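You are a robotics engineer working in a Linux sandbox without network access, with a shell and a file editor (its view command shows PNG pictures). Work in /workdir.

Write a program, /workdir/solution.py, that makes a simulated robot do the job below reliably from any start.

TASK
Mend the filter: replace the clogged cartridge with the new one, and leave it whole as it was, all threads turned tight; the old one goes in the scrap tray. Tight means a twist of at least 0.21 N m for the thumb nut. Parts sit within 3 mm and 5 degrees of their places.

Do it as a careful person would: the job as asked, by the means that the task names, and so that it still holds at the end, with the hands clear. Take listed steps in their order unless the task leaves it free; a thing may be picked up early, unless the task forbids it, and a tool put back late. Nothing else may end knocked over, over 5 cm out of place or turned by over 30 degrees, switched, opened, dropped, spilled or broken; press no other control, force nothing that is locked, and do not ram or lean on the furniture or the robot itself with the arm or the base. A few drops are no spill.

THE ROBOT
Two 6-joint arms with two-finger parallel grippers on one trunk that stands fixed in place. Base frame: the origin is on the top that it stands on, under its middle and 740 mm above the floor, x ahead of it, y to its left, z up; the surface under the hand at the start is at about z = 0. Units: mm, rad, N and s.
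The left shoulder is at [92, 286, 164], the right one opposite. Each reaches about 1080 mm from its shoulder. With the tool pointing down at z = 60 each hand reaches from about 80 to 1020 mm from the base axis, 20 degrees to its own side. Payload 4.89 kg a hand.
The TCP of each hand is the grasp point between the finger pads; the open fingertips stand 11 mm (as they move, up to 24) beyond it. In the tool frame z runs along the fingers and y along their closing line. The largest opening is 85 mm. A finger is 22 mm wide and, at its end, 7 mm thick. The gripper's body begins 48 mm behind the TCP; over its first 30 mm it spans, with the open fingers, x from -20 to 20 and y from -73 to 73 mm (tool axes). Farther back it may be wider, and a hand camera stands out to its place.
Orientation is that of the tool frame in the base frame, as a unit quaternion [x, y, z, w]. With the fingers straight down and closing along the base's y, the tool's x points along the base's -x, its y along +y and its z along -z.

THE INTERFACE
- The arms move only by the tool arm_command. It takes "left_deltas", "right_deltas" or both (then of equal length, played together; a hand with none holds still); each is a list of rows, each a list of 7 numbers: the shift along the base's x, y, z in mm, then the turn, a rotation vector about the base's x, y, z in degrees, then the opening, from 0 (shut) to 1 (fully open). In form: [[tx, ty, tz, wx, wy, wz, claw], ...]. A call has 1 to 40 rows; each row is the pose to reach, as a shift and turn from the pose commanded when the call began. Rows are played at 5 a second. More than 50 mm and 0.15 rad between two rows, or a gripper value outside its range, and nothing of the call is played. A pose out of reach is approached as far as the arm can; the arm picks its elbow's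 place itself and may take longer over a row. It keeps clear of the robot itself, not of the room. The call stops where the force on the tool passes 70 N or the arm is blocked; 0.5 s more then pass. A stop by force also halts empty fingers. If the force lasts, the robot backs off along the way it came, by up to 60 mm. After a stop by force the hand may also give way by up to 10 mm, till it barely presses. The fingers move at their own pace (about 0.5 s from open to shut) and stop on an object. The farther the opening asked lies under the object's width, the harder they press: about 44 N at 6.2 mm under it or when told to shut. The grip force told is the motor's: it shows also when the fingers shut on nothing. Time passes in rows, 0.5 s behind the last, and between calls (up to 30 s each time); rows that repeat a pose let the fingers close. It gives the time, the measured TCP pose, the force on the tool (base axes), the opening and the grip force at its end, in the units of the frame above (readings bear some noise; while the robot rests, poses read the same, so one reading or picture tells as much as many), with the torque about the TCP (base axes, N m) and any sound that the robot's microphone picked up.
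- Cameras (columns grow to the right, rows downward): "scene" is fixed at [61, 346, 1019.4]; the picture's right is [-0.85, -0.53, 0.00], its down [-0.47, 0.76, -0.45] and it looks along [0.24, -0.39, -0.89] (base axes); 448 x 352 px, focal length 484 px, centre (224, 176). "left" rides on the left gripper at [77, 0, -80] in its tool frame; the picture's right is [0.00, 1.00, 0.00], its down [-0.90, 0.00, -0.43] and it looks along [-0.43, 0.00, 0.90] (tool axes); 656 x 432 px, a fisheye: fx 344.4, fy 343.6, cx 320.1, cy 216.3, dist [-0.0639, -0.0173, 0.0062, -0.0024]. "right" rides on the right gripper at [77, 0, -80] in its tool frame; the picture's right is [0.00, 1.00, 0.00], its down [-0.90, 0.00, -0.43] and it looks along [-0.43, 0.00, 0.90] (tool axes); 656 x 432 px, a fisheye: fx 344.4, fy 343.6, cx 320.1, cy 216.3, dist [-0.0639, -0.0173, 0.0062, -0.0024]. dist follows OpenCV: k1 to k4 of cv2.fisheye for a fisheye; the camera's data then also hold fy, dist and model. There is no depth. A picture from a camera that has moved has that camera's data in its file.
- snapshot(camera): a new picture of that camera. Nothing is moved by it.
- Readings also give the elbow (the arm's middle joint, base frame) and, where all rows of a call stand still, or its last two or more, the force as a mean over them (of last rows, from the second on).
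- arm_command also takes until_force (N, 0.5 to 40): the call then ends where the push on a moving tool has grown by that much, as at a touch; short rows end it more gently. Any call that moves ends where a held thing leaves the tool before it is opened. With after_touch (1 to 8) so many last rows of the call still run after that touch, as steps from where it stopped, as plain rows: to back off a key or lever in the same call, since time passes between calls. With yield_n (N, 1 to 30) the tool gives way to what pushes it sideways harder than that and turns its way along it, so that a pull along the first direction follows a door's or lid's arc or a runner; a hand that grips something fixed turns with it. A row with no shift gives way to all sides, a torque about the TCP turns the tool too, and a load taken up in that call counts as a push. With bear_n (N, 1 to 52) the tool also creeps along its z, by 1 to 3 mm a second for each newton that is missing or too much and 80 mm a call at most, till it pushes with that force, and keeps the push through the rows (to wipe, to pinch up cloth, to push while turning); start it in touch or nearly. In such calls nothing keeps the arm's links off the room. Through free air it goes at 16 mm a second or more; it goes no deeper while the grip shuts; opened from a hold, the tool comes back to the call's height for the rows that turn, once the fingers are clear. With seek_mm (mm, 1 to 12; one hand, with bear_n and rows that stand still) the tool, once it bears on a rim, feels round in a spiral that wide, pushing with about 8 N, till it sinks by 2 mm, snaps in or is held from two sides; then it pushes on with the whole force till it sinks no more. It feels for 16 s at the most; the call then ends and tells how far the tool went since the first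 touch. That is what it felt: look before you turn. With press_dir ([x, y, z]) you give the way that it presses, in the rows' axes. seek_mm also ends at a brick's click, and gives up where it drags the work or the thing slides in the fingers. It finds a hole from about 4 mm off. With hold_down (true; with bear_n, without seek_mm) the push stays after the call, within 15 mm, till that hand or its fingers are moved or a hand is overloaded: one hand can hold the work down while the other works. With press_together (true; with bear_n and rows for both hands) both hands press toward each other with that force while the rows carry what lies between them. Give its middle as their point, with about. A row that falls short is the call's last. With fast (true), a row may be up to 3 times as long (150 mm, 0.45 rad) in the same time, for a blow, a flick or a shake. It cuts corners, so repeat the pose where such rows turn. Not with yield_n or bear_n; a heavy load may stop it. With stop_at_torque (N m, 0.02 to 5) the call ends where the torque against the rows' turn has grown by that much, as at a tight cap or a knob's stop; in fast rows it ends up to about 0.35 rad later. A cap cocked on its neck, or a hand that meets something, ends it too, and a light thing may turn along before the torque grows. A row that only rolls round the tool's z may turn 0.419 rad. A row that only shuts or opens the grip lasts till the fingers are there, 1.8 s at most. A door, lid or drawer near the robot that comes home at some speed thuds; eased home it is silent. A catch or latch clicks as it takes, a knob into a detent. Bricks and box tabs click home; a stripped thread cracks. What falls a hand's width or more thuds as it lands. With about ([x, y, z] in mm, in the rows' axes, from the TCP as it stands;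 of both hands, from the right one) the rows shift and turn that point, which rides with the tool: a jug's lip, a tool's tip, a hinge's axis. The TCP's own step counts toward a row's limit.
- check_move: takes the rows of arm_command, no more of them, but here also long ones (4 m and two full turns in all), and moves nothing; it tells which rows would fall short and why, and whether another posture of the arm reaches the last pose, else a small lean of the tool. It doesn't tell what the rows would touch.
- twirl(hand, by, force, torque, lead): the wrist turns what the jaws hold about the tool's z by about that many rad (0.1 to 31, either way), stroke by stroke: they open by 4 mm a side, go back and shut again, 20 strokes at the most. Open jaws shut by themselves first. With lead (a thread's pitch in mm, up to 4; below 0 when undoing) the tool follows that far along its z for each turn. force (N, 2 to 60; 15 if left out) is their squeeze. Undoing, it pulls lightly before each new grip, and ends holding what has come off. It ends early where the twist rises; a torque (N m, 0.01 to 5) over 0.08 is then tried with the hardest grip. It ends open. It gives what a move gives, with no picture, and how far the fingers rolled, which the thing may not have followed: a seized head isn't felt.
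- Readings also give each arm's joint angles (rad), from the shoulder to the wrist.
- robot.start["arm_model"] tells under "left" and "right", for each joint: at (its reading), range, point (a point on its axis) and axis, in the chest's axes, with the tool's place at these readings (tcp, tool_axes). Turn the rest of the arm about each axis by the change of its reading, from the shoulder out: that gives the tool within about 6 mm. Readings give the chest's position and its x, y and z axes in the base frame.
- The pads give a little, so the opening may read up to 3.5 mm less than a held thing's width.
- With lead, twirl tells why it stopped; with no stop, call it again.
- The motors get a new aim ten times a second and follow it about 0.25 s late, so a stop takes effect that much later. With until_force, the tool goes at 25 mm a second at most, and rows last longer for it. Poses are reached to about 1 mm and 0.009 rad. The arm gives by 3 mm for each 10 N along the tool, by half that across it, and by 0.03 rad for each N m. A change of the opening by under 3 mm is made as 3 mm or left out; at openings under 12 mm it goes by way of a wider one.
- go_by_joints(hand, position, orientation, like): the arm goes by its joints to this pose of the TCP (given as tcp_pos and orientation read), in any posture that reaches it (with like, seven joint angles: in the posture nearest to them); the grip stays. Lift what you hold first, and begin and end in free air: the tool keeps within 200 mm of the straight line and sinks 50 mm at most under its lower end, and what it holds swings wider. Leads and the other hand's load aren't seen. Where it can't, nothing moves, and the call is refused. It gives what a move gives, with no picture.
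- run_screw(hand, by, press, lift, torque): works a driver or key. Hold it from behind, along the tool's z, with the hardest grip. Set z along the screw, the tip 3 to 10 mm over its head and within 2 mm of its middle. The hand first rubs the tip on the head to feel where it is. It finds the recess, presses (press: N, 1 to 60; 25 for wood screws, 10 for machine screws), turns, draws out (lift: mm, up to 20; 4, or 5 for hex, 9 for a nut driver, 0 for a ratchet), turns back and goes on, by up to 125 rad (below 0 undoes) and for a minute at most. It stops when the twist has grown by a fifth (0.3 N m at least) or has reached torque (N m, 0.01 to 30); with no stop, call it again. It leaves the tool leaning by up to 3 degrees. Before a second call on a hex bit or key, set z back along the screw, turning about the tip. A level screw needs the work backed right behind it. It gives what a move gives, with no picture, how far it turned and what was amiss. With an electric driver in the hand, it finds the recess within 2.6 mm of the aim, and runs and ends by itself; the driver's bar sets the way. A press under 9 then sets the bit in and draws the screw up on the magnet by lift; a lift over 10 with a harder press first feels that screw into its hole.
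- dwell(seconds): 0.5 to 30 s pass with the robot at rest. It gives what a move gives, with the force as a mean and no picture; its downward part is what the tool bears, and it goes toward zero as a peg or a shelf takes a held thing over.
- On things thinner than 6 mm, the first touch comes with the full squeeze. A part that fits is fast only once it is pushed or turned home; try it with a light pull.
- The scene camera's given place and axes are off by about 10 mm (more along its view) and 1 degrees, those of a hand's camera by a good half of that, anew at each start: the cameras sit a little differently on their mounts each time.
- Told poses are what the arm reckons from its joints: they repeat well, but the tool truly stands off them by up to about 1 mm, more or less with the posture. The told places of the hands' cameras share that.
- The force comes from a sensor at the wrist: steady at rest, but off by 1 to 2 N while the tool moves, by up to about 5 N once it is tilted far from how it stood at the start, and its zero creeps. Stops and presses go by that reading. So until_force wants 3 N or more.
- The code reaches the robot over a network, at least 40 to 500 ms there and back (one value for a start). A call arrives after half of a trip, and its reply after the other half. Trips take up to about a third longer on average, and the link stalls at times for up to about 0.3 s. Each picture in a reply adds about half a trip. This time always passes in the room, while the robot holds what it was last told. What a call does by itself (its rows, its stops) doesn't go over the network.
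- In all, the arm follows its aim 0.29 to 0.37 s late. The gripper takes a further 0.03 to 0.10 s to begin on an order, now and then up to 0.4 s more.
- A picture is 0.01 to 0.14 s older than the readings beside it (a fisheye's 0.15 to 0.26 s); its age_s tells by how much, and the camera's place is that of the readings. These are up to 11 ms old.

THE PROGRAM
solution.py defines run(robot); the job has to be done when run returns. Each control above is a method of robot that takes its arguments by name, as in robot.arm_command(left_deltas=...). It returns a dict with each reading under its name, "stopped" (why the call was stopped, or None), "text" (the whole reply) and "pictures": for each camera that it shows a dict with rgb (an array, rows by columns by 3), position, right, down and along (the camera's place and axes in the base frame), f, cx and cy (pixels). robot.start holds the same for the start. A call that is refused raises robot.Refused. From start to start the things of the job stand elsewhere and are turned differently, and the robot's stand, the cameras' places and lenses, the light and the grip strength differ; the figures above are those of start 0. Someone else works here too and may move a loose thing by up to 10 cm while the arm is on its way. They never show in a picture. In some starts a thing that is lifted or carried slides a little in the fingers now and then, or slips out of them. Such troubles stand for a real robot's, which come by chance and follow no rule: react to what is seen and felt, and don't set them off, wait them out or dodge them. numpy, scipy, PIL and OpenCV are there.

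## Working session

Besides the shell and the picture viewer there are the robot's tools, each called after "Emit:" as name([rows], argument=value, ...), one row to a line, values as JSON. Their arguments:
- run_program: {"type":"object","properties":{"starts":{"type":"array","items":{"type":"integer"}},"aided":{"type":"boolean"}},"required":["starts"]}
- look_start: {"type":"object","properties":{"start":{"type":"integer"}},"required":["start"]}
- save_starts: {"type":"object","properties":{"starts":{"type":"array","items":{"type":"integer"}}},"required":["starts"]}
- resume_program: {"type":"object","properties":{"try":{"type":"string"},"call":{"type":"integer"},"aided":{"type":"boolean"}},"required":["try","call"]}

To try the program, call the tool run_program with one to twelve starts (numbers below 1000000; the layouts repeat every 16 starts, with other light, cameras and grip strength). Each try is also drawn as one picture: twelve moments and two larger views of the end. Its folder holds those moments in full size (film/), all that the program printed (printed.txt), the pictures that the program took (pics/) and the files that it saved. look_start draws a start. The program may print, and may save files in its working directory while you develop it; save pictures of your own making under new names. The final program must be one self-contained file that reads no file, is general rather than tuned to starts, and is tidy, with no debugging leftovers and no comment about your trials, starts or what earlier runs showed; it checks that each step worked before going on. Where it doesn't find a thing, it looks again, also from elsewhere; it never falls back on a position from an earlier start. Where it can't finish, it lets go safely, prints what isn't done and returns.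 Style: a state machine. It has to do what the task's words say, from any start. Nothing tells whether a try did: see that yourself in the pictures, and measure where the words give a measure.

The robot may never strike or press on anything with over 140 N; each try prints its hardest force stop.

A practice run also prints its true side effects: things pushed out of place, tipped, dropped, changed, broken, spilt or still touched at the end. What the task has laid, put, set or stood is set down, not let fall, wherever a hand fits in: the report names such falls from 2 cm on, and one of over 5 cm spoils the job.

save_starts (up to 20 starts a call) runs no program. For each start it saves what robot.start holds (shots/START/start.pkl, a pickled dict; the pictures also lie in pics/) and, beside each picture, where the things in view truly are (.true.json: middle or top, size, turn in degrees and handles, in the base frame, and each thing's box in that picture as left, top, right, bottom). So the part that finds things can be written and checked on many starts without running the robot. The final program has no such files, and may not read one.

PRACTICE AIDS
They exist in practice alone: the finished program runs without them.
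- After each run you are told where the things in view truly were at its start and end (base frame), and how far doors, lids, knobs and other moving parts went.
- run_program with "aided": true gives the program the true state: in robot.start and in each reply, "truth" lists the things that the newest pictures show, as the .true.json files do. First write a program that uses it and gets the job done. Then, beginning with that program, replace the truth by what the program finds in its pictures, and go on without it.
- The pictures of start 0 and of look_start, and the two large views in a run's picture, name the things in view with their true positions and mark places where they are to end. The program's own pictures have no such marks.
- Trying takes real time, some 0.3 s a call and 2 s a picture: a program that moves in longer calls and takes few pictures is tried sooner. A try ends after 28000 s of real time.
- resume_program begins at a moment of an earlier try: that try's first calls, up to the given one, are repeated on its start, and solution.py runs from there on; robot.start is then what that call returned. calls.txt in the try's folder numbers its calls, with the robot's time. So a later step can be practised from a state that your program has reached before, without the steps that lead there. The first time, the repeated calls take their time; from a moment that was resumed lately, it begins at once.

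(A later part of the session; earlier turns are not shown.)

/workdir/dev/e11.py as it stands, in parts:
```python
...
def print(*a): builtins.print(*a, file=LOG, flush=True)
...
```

```bash
cd /workdir && python3 - <<'E'
import re
for s in range(6,16):
    print('== start',s)
    prev=None
    for l in open(f'runs/013_start{s}/log.txt'):
        m=re.match(r'REL (.+?) (down|grip|lift|carry|lower|touch|left|seek|screw|tight|lost) t ([\d.]+) tcp \[(.*?)\] rel \[(.*?)\] tilt (\d+) yaw (\S+) open (\S+) (\S+)(.*)',l)
        if l.startswith(('MOVED','STUCK','LOST','REACH')): print('   ',l[:200].strip())
        if not m: continue
        name,tag,t,tcp,rel,tilt,yaw,op,gf,rest=m.groups()
        rel=[float(v) for v in rel.split(',')]
        if tag=='grip' or (name=='nut' and (prev is None or prev[0]!='nut' or prev[1] in('left','tight'))): base=rel
        if tag in('lift','carry','lower','touch'):
            d=[round(a-b,1) for a,b in zip(rel,base)]
            if max(abs(v) for v in d)>1.8 or int(tilt)>1: print('   ',name,tag,t,tcp,'d',d,'tilt',tilt,'open',op,gf,rest[:60])
        prev=(name,tag)
    ls=[l for l in open(f'runs/013_start{s}/log.txt') if l.startswith('tight')]
    print('   gf',re.findall(r'gf (\S+)',ls[-1]) if ls else None, [re.search(r'M \[(.*?)\]',l).group(1).split()[-1] for l in ls])
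E
```

```text
== start 6
    nut lower 100.6 300.5 -43.8 109.2 d [-0.9, 0.8, -0.1] tilt 2 open 27.4 37.0  stops so far: 1, the hardest at 70 N | stopped in row 6 (le
    LOST nut
   gf None []
== start 7
    STUCK {'name': 'red end cap', 'centre': [190.0, 160.0, 22.0], 'size': [48.0, 48.0, 21.0], 'yaw': -136.0, 'tilt': 1, 'foot_top_z': [11.0, 33.0]}
    cap touch 314.5 191.  160.6  43.5 d [0.0, -1.0, 0.2] tilt 3 open 22.0 47.0  TOUCH 
    STUCK {'name': 'red end cap', 'centre': [191.0, 160.0, 22.0], 'size': [48.0, 48.0, 21.0], 'yaw': -136.0, 'tilt': 3, 'foot_top_z': [10.0, 34.0]}
    cap touch 333.5 190.7 161.1  43.6 d [0.3, -0.5, 0.1] tilt 3 open 22.0 47.2  TOUCH 
    STUCK {'name': 'red end cap', 'centre': [191.0, 161.0, 22.0], 'size': [48.0, 48.0, 21.0], 'yaw': -136.0, 'tilt': 3, 'foot_top_z': [10.0, 34.0]}
    cap touch 352.4 190.4 162.7  43.5 d [-0.4, -0.1, 0.2] tilt 2 open 22.0 46.7  TOUCH 
    clogged lift 371.8 309.5  96.5 237.4 d [0.6, -0.3, -135.1] tilt 0 open 0.0 37.3  stopped in row 5 (left hand): the held thing left the tool;
    LOST clogged
   gf None []
== start 8
    STUCK {'name': 'red end cap', 'centre': [190.0, 160.0, 22.0], 'size': [48.0, 48.0, 21.0], 'yaw': -135.0, 'tilt': 1, 'foot_top_z': [11.0, 33.0]}
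    cap touch 271.8 191.1 159.1  44.  d [0.0, -0.2, -0.3] tilt 2 open 22.1 42.6  TOUCH 
    STUCK {'name': 'red end cap', 'centre': [191.0, 159.0, 22.0], 'size': [48.0, 48.0, 21.0], 'yaw': -135.0, 'tilt': 2, 'foot_top_z': [11.0, 34.0]}
    cap touch 290.1 192.7 159.   44.1 d [0.4, -0.1, -0.4] tilt 2 open 22.1 42.9  TOUCH 
    STUCK {'name': 'red end cap', 'centre': [193.0, 159.0, 22.0], 'size': [48.0, 48.0, 21.0], 'yaw': -135.0, 'tilt': 2, 'foot_top_z': [11.0, 34.0]}
    cap touch 308.5 193.4 158.8  44.  d [-0.3, 0.1, -0.3] tilt 2 open 22.1 42.6  TOUCH 
    MOVED cap [190. 160.] {'name': 'red end cap', 'centre': [194.0, 162.0, 18.0], 'size': [48.0, 48.0, 21.0], 'yaw': -138.0, 'tilt': 20, 'foot_top_z': [-4.0, 40.0]}
    MOVED yoke [190.  70.] {'name': 'yellow yoke', 'centre': [186.0, 72.0, 6.0], 'size': [152.0, 24.0, 12.0], 'yaw': -94.0, 'tilt': 0, 'foot_top_z': [0.0, 12.0]}
   gf ['43.1'] ['0.06', '0.02', '0.12', '0.35', '0.42', '0.06', '0.05', '0.1', '0.12', '0.2', '0.19', '0.23', '0.36', '0.31', '0.42']
== start 9
   gf ['41.5'] ['0.15', '-0.06', '0.12', '0.38', '0.47']
== start 10
    nut touch 100.7 201.7  69.5  25.6 d [-1.9, 1.6, 1.2] tilt 0 open 27.3 33.5  TOUCH 
    STUCK {'name': 'thumb nut', 'centre': [310.0, 33.0, 203.0], 'size': [28.0, 28.0, 13.0], 'yaw': -72.0, 'tilt': 0, 'foot_top_z': [196.0, 210.0]}
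   gf ['34.1'] ['0.25', '0.37', '0.51']
== start 11
   gf ['43.1'] ['0.21', '0.43', '0.55']
== start 12
    yoke lower 198.8  380.2 -259.4   42.1 d [-0.1, -0.4, -0.2] tilt 10 open 23.9 44.1  
    yoke touch 200.3  380.6 -260.4   40.2 d [0.5, 0.6, -0.3] tilt 12 open 23.9 43.6  TOUCH 
    yoke lift 409.4  379.7 -260.1   54.9 d [0.0, 0.3, 0.2] tilt 11 open 23.6 44.1  
    yoke lift 411.8  379.6 -259.3  249.9 d [0.1, -0.5, 0.2] tilt 12 open 23.6 43.5  
    yoke carry 414.4 309.2  95.5 250.  d [-0.5, -0.3, 0.1] tilt 11 open 23.6 43.8  
    yoke lower 415.6 309.9  94.7 232.9 d [-0.2, -0.5, 0.2] tilt 11 open 23.6 44.2  
    yoke touch 418.4 309.7  94.2 196.3 d [0.0, 0.0, -0.2] tilt 11 open 23.6 44.1  TOUCH 
   gf ['44.0'] ['0.29', '0.21', '0.1', '0.28', '0.41', '0.09', '0.1', '0.25', '0.62']
== start 13
    nut lower 100.2 200.   69.9  40.5 d [1.8, 0.2, -3.9] tilt 0 open 26.9 44.1  
    nut touch 102.3 200.2  70.3  29.2 d [1.6, -0.2, -2.6] tilt 0 open 26.9 45.4  TOUCH 
    yoke lower 206.7 410.7 -50.6  41.7 d [-1.0, -0.1, -0.3] tilt 11 open 24.0 44.2  
    yoke touch 208.3 410.7 -50.2  41.  d [0.0, 0.5, 0.4] tilt 12 open 24.0 44.4  TOUCH 
    LOST cap
   gf None []
== start 14
    bell lift 208.6 309.6 145.2 364.6 d [-0.7, 0.3, -2.4] tilt 0 open 31.8 40.7  
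    bell lower 212.7 349.8 309.8 168.7 d [-0.9, -0.3, -2.5] tilt 0 open 31.8 40.8  
    bell touch 214.3 350.4 309.6 156.4 d [-0.5, -0.1, -2.2] tilt 0 open 31.8 40.9  TOUCH 
    screen carry 231.2 449.7 420.5 344.8 d [0.2, 0.8, -2.9] tilt 0 open 17.8 40.9  
    screen lower 233.1 449.7 419.8 149.4 d [0.2, 0.5, -2.5] tilt 0 open 17.8 40.3  
   gf ['40.8'] ['0.09', '0.15', '0.26', '0.3', '0.39', '-0.02', '0.17', '0.05', '0.14', '0.2', '0.29', '0.32', '0.47']
== start 15
   gf ['40.7'] ['0.02', '0.14', '0.32', '0.5', '0.18', '0.', '0.05', '0.14', '0.23', '0.24', '0.37']
```

```bash
cd /workdir && ls runs/013_start13 | head -80; cat runs/013_start13/calls.txt | tail -30; ls runs/013_start13/film; cat runs/013_start13/*.txt | grep -i -E "someone|moved" | head
```

```text
calls.txt
film
film.png
log.txt
pics
printed.txt
shot000_survey.pkl
shot001_survey.pkl
shot002_survey.pkl
shot003_calib.pkl
shot004_calib.pkl
shot005_calib.pkl
shot006_calib.pkl
shot007_held_nut.pkl
shot008_left_nut.pkl
shot009_held_nut.pkl
shot010_left_nut.pkl
shot011_hover_yoke.pkl
shot012_gripped_yoke.pkl
shot013_held_yoke.pkl
shot014_left_yoke.pkl
shot015_hover_bell.pkl
shot016_gripped_bell.pkl
shot017_held_bell.pkl
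shot018_left_bell.pkl
shot019_hover_screen.pkl
shot020_gripped_screen.pkl
shot021_held_screen.pkl
shot022_left_screen.pkl
shot023_hover_cap.pkl
shot024_gripped_cap.pkl
shot025_held_cap.pkl
shot026_left_cap.pkl
shot027_hover_clogged.pkl
shot028_gripped_clogged.pkl
shot029_overtray.pkl
shot030_held_clogged.pkl
shot031_left_clogged.pkl
shot032_hover_newcart.pkl
shot033_gripped_newcart.pkl
shot034_held_newcart.pkl
shot035_left_newcart.pkl
shot036_hover_cap.pkl
shot037_lost.pkl
shot038_lost.pkl
solution.py
137 311.2 s arm_command
138 312.8 s arm_command
139 313.0 s snapshot
140 314.7 s arm_command
141 316.4 s arm_command
142 318.1 s arm_command
143 318.4 s snapshot
144 319.7 s arm_command
145 321.6 s arm_command
146 323.4 s arm_command
147 323.6 s snapshot
148 325.3 s arm_command
149 327.8 s arm_command
150 330.0 s arm_command
151 331.5 s arm_command
152 331.8 s snapshot
153 337.1 s arm_command
154 338.8 s arm_command
155 340.4 s arm_command
156 340.6 s snapshot
157 342.3 s arm_command
158 344.5 s arm_command
159 346.4 s arm_command
160 346.7 s snapshot
161 347.9 s arm_command
162 349.9 s arm_command
163 351.8 s arm_command
164 352.1 s snapshot
165 355.1 s arm_command
166 355.3 s snapshot
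00_0s.png
01_22s.png
02_45s.png
03_82s.png
04_104s.png
05_128s.png
06_155s.png
07_182s.png
08_216s.png
09_270s.png
10_318s.png
11_356s.png
```

```bash
cd /workdir && cat > dev/view.py <<'E'
import sys, pickle, numpy as np, cv2
# usage: view.py out.png cols scale files...
out, cols, scale = sys.argv[1], int(sys.argv[2]), float(sys.argv[3])
ims=[]
for f in sys.argv[4:]:
    d=pickle.load(open(f,'rb')); im=np.ascontiguousarray(d['pic']['rgb'][::-1,::-1,::-1])
    im=cv2.resize(im,None,fx=scale,fy=scale,interpolation=cv2.INTER_AREA if scale<1 else cv2.INTER_CUBIC)
    cv2.putText(im,'/'.join(f.split('/')[-2:])[4:-4],(3,14),0,0.45,(0,0,255),1); ims.append(im)
while len(ims)%cols: ims.append(np.zeros_like(ims[0]))
cv2.imwrite(out,np.vstack([np.hstack(ims[i:i+cols]) for i in range(0,len(ims),cols)]))
E
python3 dev/view.py pics/v.png 2 1 runs/013_start13/shot0{26,36,37,38}*.pkl; python3 - <<'E'
import pickle
for n in ('026_left_cap','035_left_newcart','036_hover_cap','037_lost'):
    d=pickle.load(open(f'/workdir/runs/013_start13/shot{n}.pkl','rb'))
    print(n,d['pos'],[t for t in d['truth'] if 'cap' in t['name']])
print({k:v for k,v in d['pic'].items() if k!='rgb'})
E
```

```text
026_left_cap [189.9 160.2 102.4] [{'name': 'red end cap', 'centre': [190.0, 160.0, 11.0], 'size': [48.0, 48.0, 21.0], 'yaw': -135.0, 'tilt': 0, 'foot_top_z': [0.0, 21.0]}]
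035_left_newcart [310.1  94.8 172.3] [{'name': 'red end cap', 'centre': [190.0, 160.0, 11.0], 'size': [48.0, 48.0, 21.0], 'yaw': -135.0, 'tilt': 0, 'foot_top_z': [0.0, 21.0]}]
036_hover_cap [189.7 160.  102.2] [{'name': 'red end cap', 'centre': [190.0, 160.0, 11.0], 'size': [48.0, 48.0, 21.0], 'yaw': -135.0, 'tilt': 0, 'foot_top_z': [0.0, 21.0]}]
037_lost [189.9 160.1  32.3] [{'name': 'red end cap', 'centre': [182.0, 224.0, 11.0], 'size': [48.0, 48.0, 21.0], 'yaw': -133.0, 'tilt': 0, 'foot_top_z': [0.0, 21.0]}]
{'position': array([113.7, 159.8, 112.4]), 'right': array([-0.0037,  1.    , -0.0032]), 'down': array([0.9037, 0.0047, 0.4282]), 'along': array([ 0.4282, -0.0013, -0.9037]), 'f': 344.4, 'cx': 320.1, 'cy': 216.3, 'fy': 343.6, 'dist': array([-0.0639, -0.0173,  0.0062, -0.0024]), 'model': 'fisheye', 'age_s': 0.212}
```

View /workdir/pics/v.png

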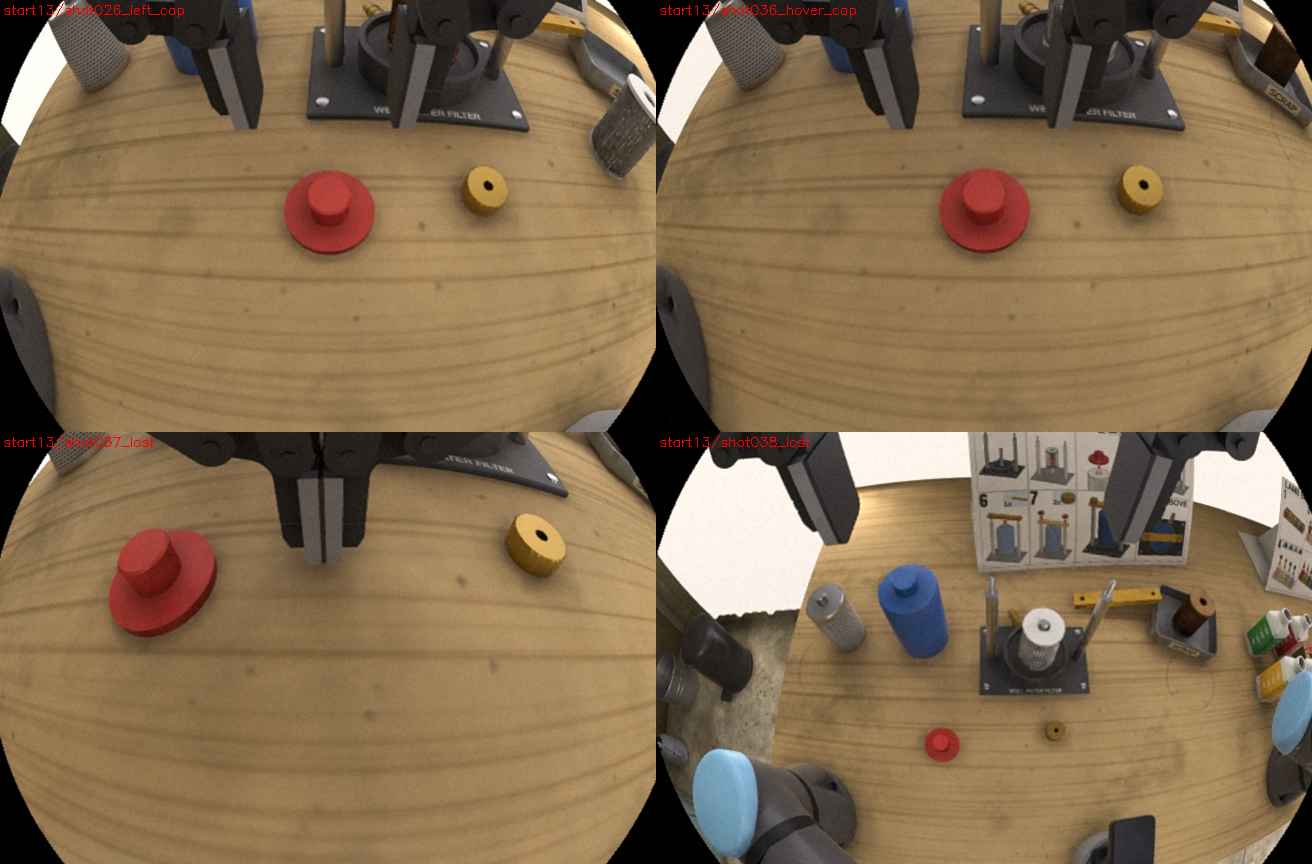

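```bash
cd /workdir && python3 dev/view.py pics/v.png 3 0.8 runs/013_start9/shot00[0-6]*.pkl runs/013_start14/shot00[03]*.pkl; ls runs/013_start9
```

```text
calls.txt
film
film.png
log.txt
pics
printed.txt
shot000_survey.pkl
shot001_survey.pkl
shot002_survey.pkl
shot003_calib.pkl
shot004_calib.pkl
shot005_calib.pkl
shot006_calib.pkl
shot007_held_nut.pkl
shot008_left_nut.pkl
shot009_held_nut.pkl
shot010_left_nut.pkl
shot011_hover_yoke.pkl
shot012_gripped_yoke.pkl
shot013_held_yoke.pkl
shot014_left_yoke.pkl
shot015_hover_bell.pkl
shot016_gripped_bell.pkl
shot017_held_bell.pkl
shot018_left_bell.pkl
shot019_hover_screen.pkl
shot020_gripped_screen.pkl
shot021_held_screen.pkl
shot022_left_screen.pkl
shot023_hover_cap.pkl
shot024_gripped_cap.pkl
shot025_held_cap.pkl
shot026_left_cap.pkl
shot027_hover_clogged.pkl
shot028_gripped_clogged.pkl
shot029_overtray.pkl
shot030_held_clogged.pkl
shot031_left_clogged.pkl
shot032_hover_newcart.pkl
shot033_gripped_newcart.pkl
shot034_held_newcart.pkl
shot035_left_newcart.pkl
shot036_hover_cap.pkl
shot037_gripped_cap.pkl
shot038_held_cap.pkl
shot039_left_cap.pkl
shot040_hover_screen.pkl
shot041_gripped_screen.pkl
shot042_held_screen.pkl
shot043_left_screen.pkl
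shot044_hover_bell.pkl
shot045_gripped_bell.pkl
shot046_held_bell.pkl
shot047_left_bell.pkl
shot048_hover_yoke.pkl
shot049_gripped_yoke.pkl
shot050_held_yoke.pkl
shot051_left_yoke.pkl
shot052_hover_nut.pkl
shot053_gripped_nut.pkl
shot054_held_nut.pkl
shot055_done.pkl
shot056_hover_nut.pkl
shot057_gripped_nut.pkl
shot058_held_nut.pkl
shot059_done.pkl
solution.py
```

View /workdir/pics/v.png

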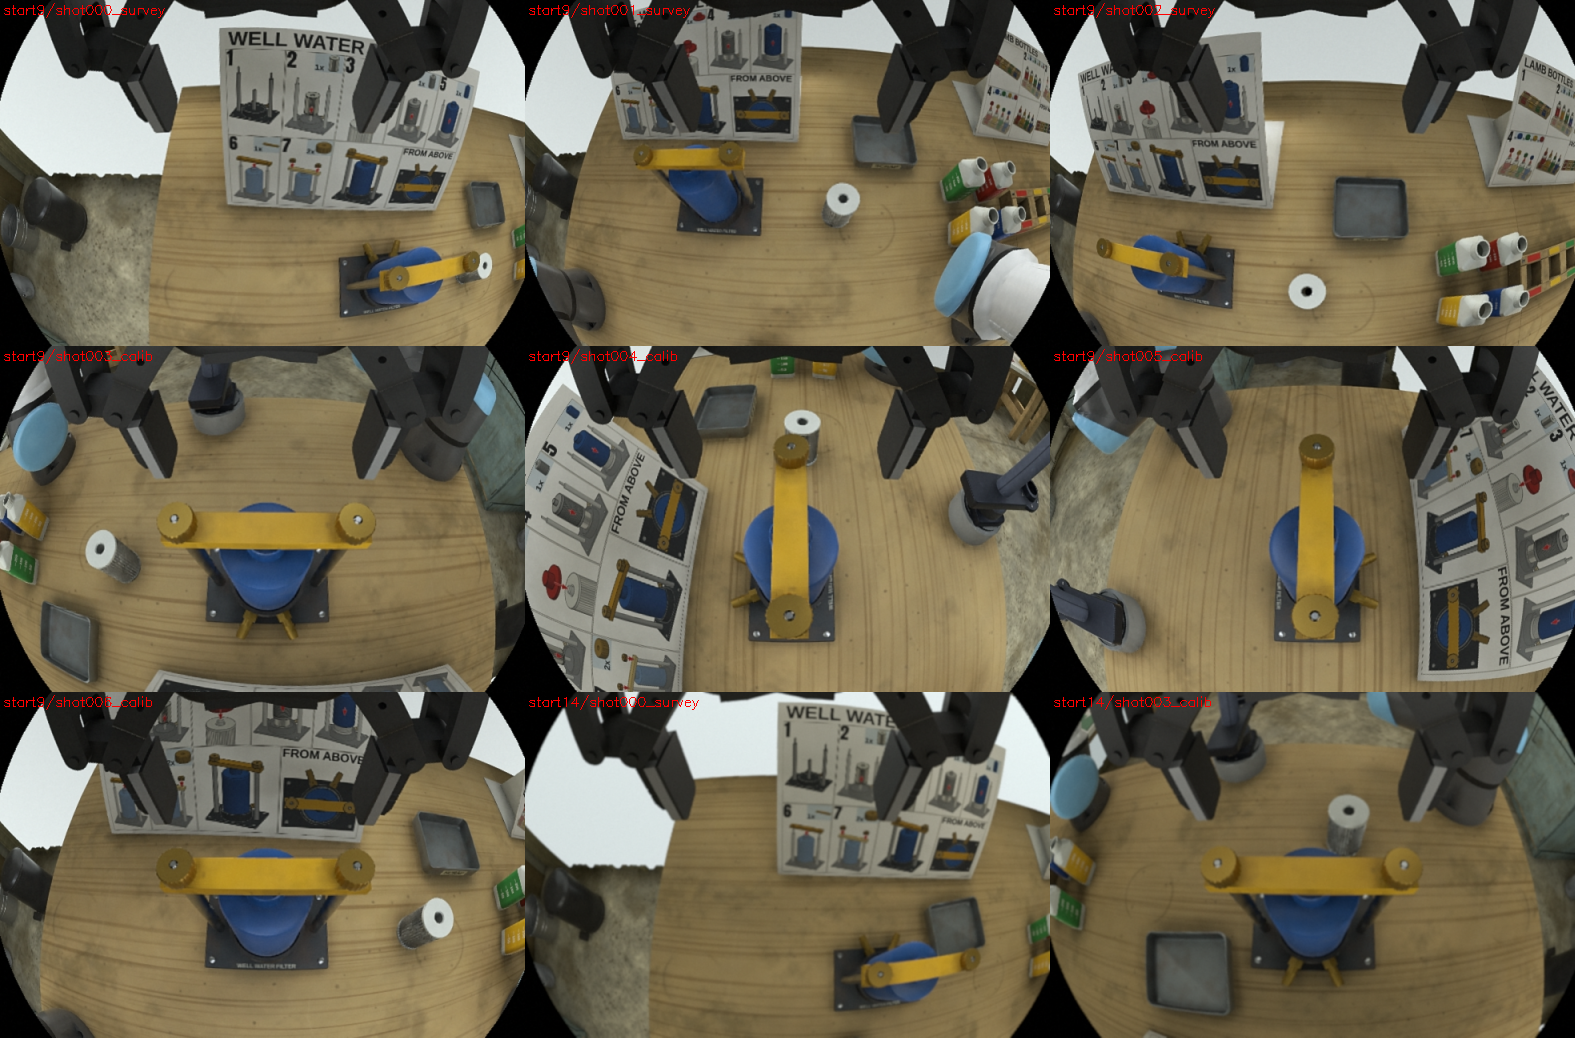

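```bash
cd /workdir && python3 dev/view.py pics/v.png 3 0.8 runs/013_start9/shot0{11,15,19,23,27,29,32,36,40,44,48,52}*.pkl; python3 dev/view.py pics/v2.png 3 0.8 runs/013_start9/shot0{07,13,17,21,25,30,34,38,42,46,50,54}*.pkl
```

```text
(no output)
```

View /workdir/pics/v.png

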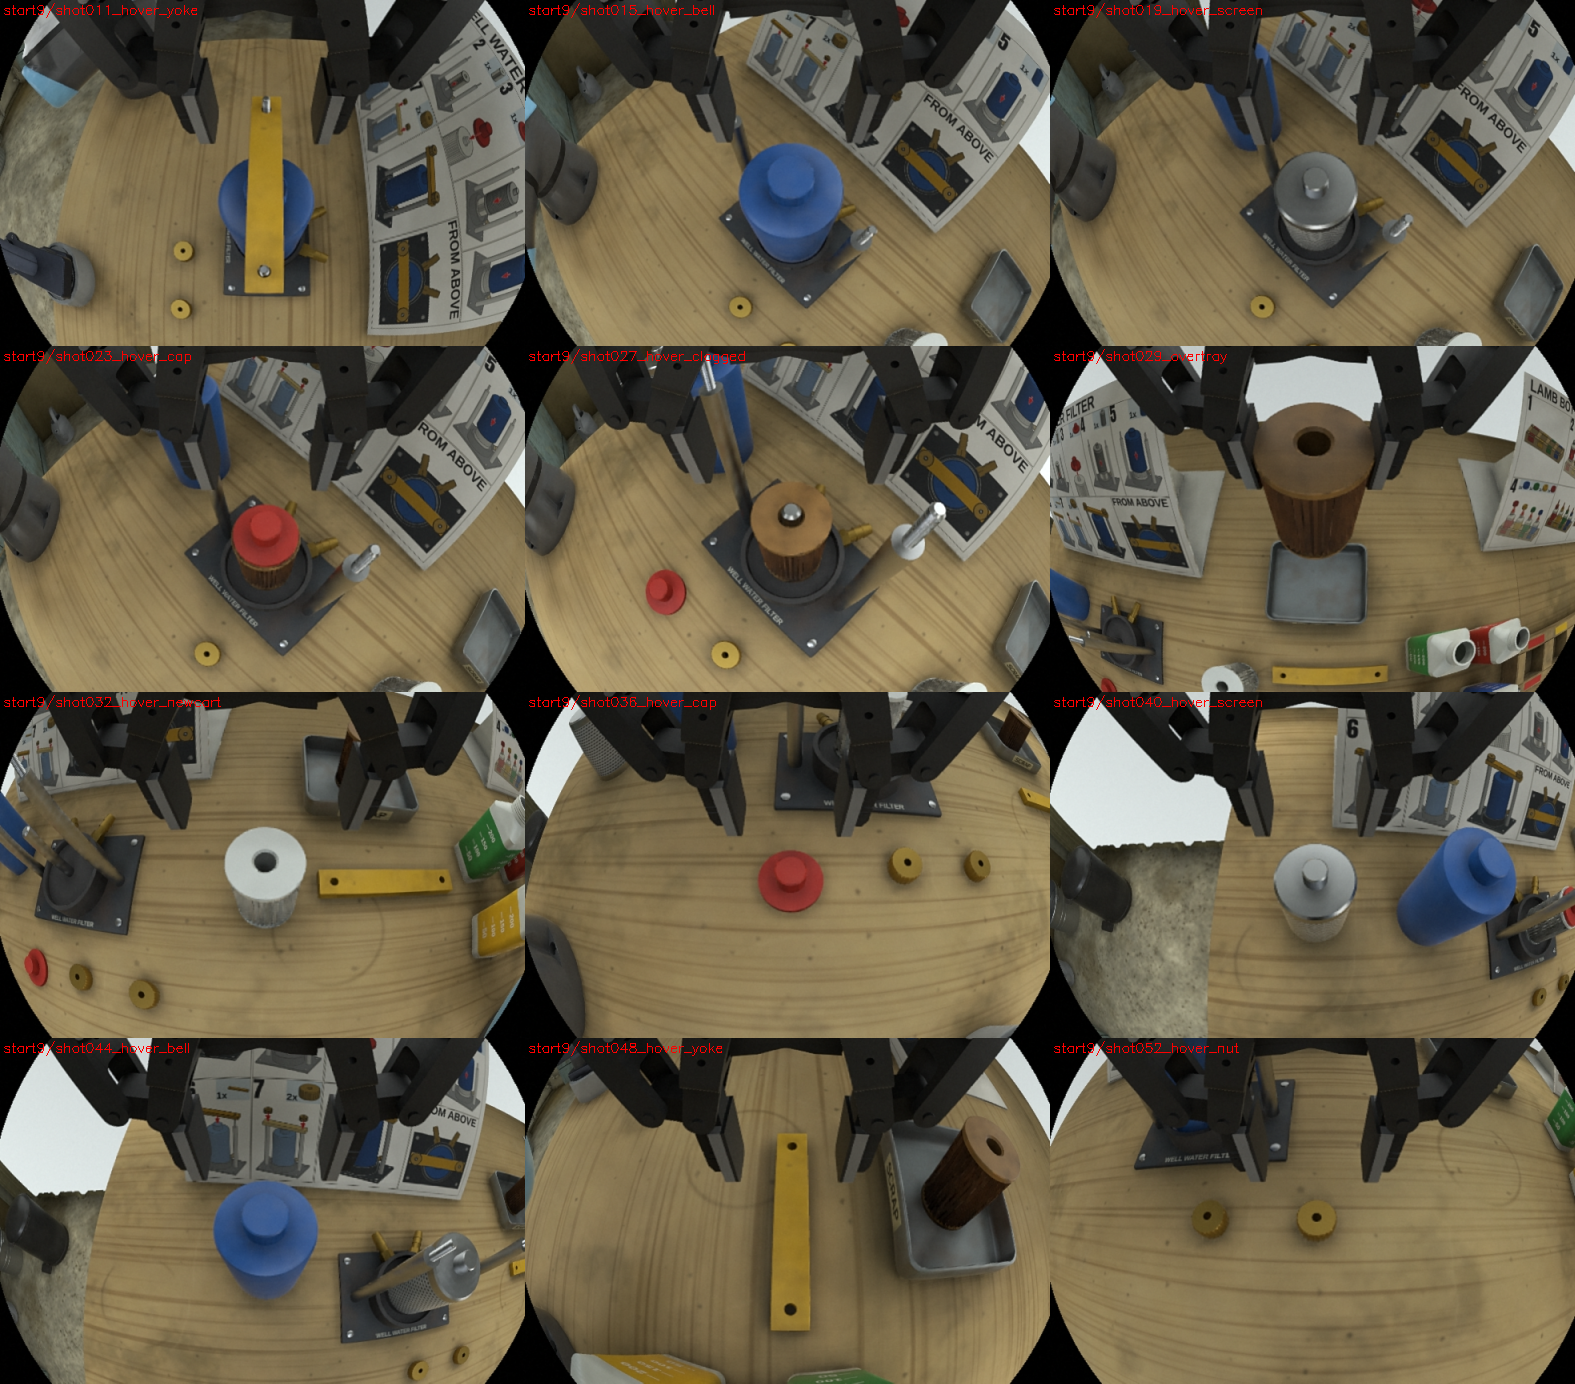

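View /workdir/pics/v2.png

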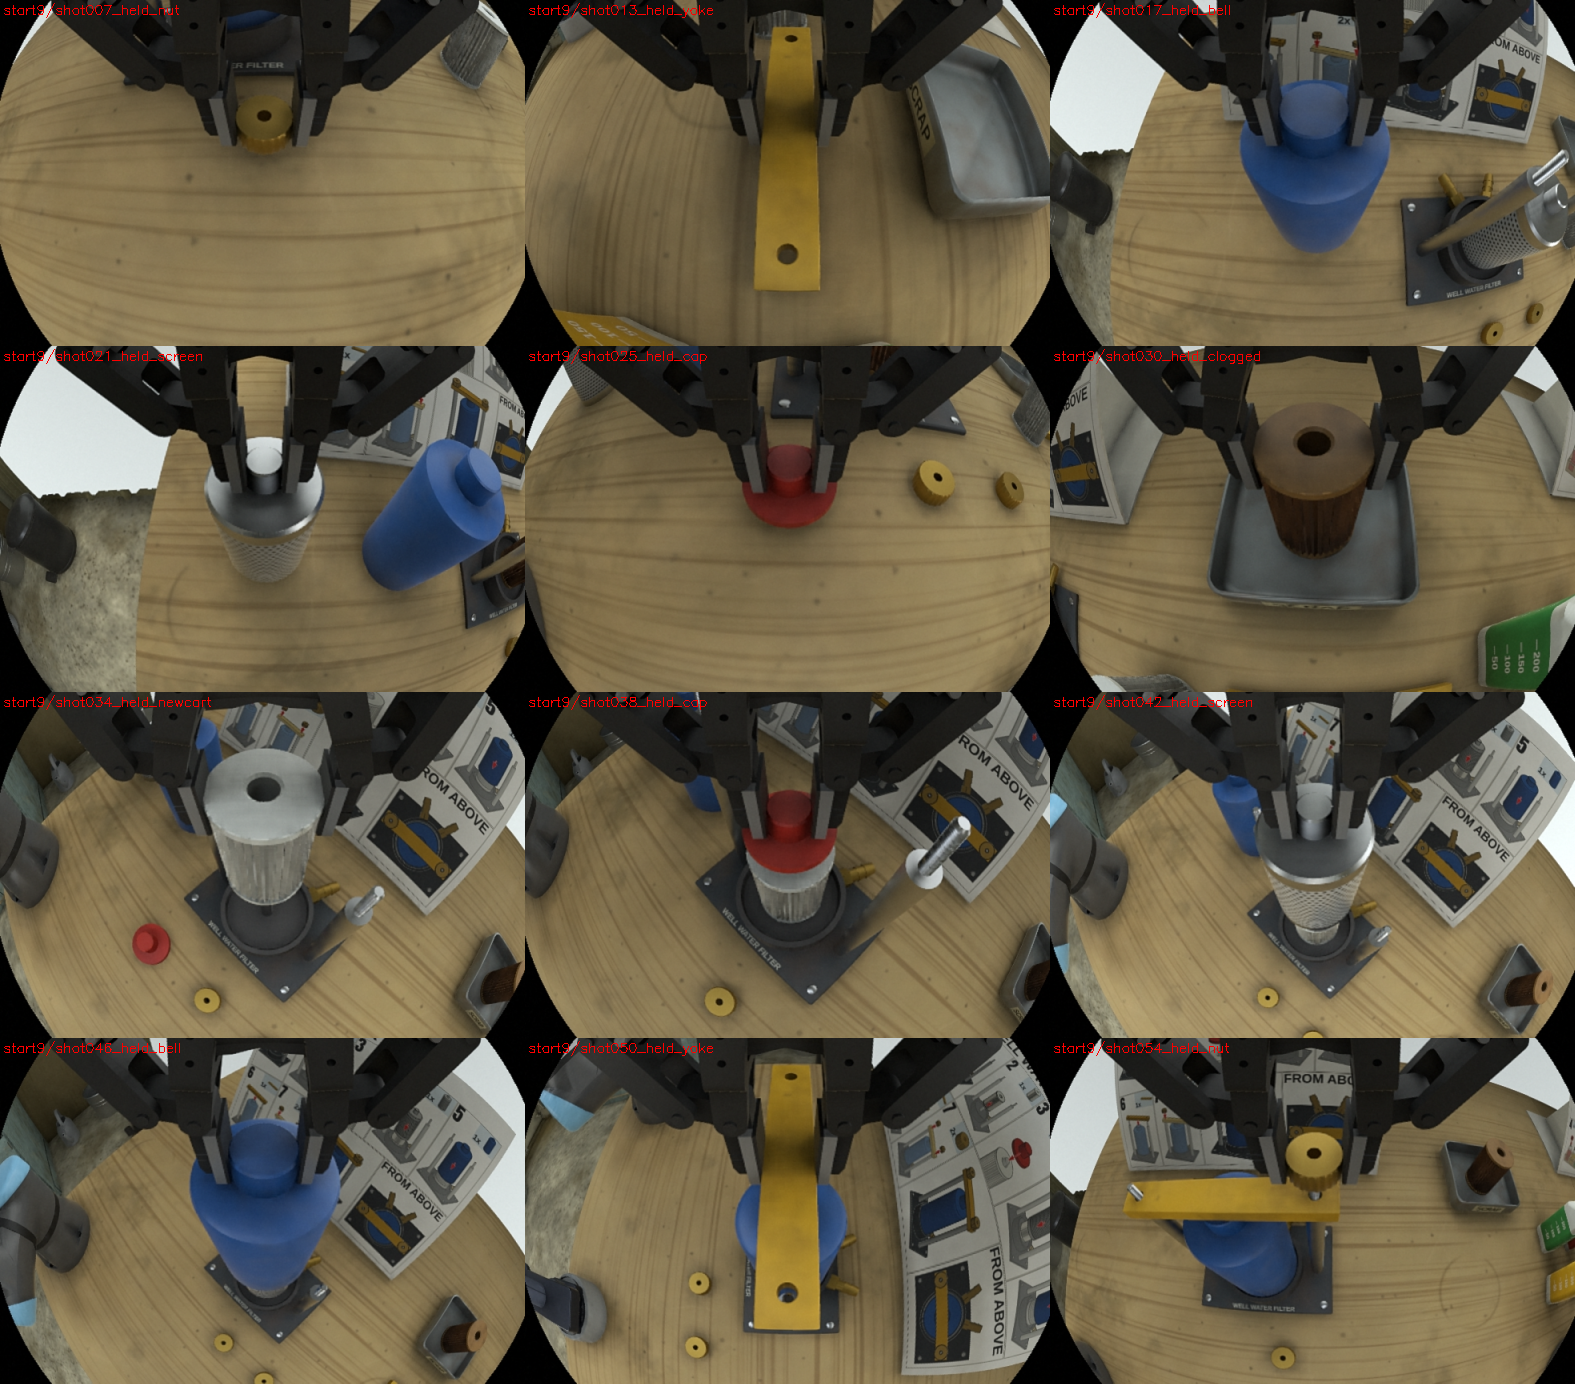

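```bash
cd /workdir && cat runs/013_start7/printed.txt | tail -5; python3 - <<'E'
import pickle,cv2,numpy as np
ims=[]
for s,n in ((9,'006_calib'),(14,'006_calib'),(13,'006_calib')):
    d=pickle.load(open(f'runs/013_start{s}/shot{n}.pkl','rb'))
    im=d['pic']['rgb'][::-1,::-1,::-1][170:370,180:490]
    ims.append(cv2.resize(im,None,fx=2.5,fy=2.5,interpolation=cv2.INTER_CUBIC))
    print({k:v for k,v in d['pic'].items() if k in('f','fy','cx','cy','dist')})
d=pickle.load(open(f'runs/013_start9/shot003_calib.pkl','rb'))
ims.append(cv2.resize(d['pic']['rgb'][::-1,::-1,::-1][180:380,180:490],None,fx=2.5,fy=2.5,interpolation=cv2.INTER_CUBIC))
cv2.imwrite('pics/v.png',np.vstack([np.hstack(ims[:2]),np.hstack(ims[2:])]))
for t in d['truth']: print(t)
E
```

```text
LOST clogged
{'f': 344.4, 'cx': 320.1, 'cy': 216.3, 'fy': 343.6, 'dist': array([-0.0639, -0.0173,  0.0062, -0.0024])}
{'f': 344.4, 'cx': 320.1, 'cy': 216.3, 'fy': 343.6, 'dist': array([-0.0639, -0.0173,  0.0062, -0.0024])}
{'f': 344.4, 'cx': 320.1, 'cy': 216.3, 'fy': 343.6, 'dist': array([-0.0639, -0.0173,  0.0062, -0.0024])}
{'name': 'new cartridge', 'centre': [296.0, -117.0, 40.0], 'size': [52.0, 52.0, 80.0], 'yaw': -44.0, 'tilt': 0, 'foot_top_z': [0.0, 80.0]}
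{'name': 'blue filter bell', 'centre': [310.0, 95.0, 98.0], 'size': [78.0, 78.0, 148.0], 'yaw': -90.0, 'tilt': 0, 'foot_top_z': [24.0, 172.0]}
{'name': 'yellow yoke', 'centre': [310.0, 95.0, 179.0], 'size': [152.0, 24.0, 12.0], 'yaw': -90.0, 'tilt': 0, 'foot_top_z': [173.0, 185.0]}
{'name': 'thumb nut', 'centre': [310.0, 157.0, 191.0], 'size': [28.0, 28.0, 13.0], 'yaw': -90.0, 'tilt': 0, 'foot_top_z': [184.0, 197.0]}
{'name': 'thumb nut', 'centre': [310.0, 33.0, 191.0], 'size': [28.0, 28.0, 13.0], 'yaw': -90.0, 'tilt': 0, 'foot_top_z': [184.0, 197.0]}
{'name': 'scrap tray', 'top': [440.0, -222.0, 4.0], 'size': [120.0, 100.0], 'yaw': -92.0}
{'name': 'filter leaflet', 'centre': [548.0, 157.0, 133.0], 'size': [420.0, 193.0, 265.0], 'yaw': -93.0, 'tilt': 0, 'foot_top_z': [0.0, 265.0]}
{'name': 'red bottle', 'centre': [330.0, -460.0, 64.0], 'size': [52.0, 52.0, 128.0], 'yaw': -84.0, 'tilt': 0, 'foot_top_z': [0.0, 128.0]}
{'name': 'green bottle', 'centre': [335.0, -370.0, 64.0], 'size': [52.0, 52.0, 128.0], 'yaw': -87.0, 'tilt': 0, 'foot_top_z': [0.0, 128.0]}
{'name': 'blue bottle', 'centre': [235.0, -460.0, 64.0], 'size': [52.0, 52.0, 128.0], 'yaw': -94.0, 'tilt': 0, 'foot_top_z': [0.0, 128.0]}
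{'name': 'yellow bottle', 'centre': [240.0, -370.0, 64.0], 'size': [52.0, 52.0, 128.0], 'yaw': -99.0, 'tilt': 0, 'foot_top_z': [0.0, 128.0]}
{'name': 'scrap tray', 'centre': [440.0, -222.0, 15.0], 'size': [130.0, 110.0, 30.0], 'yaw': -92.0, 'tilt': 0, 'foot_top_z': [0.0, 30.0]}
{'name': 'bottle leaflet', 'centre': [579.0, -705.0, 133.0], 'size': [420.0, 193.0, 265.0], 'yaw': -90.0, 'tilt': 0, 'foot_top_z': [0.0, 265.0]}
```

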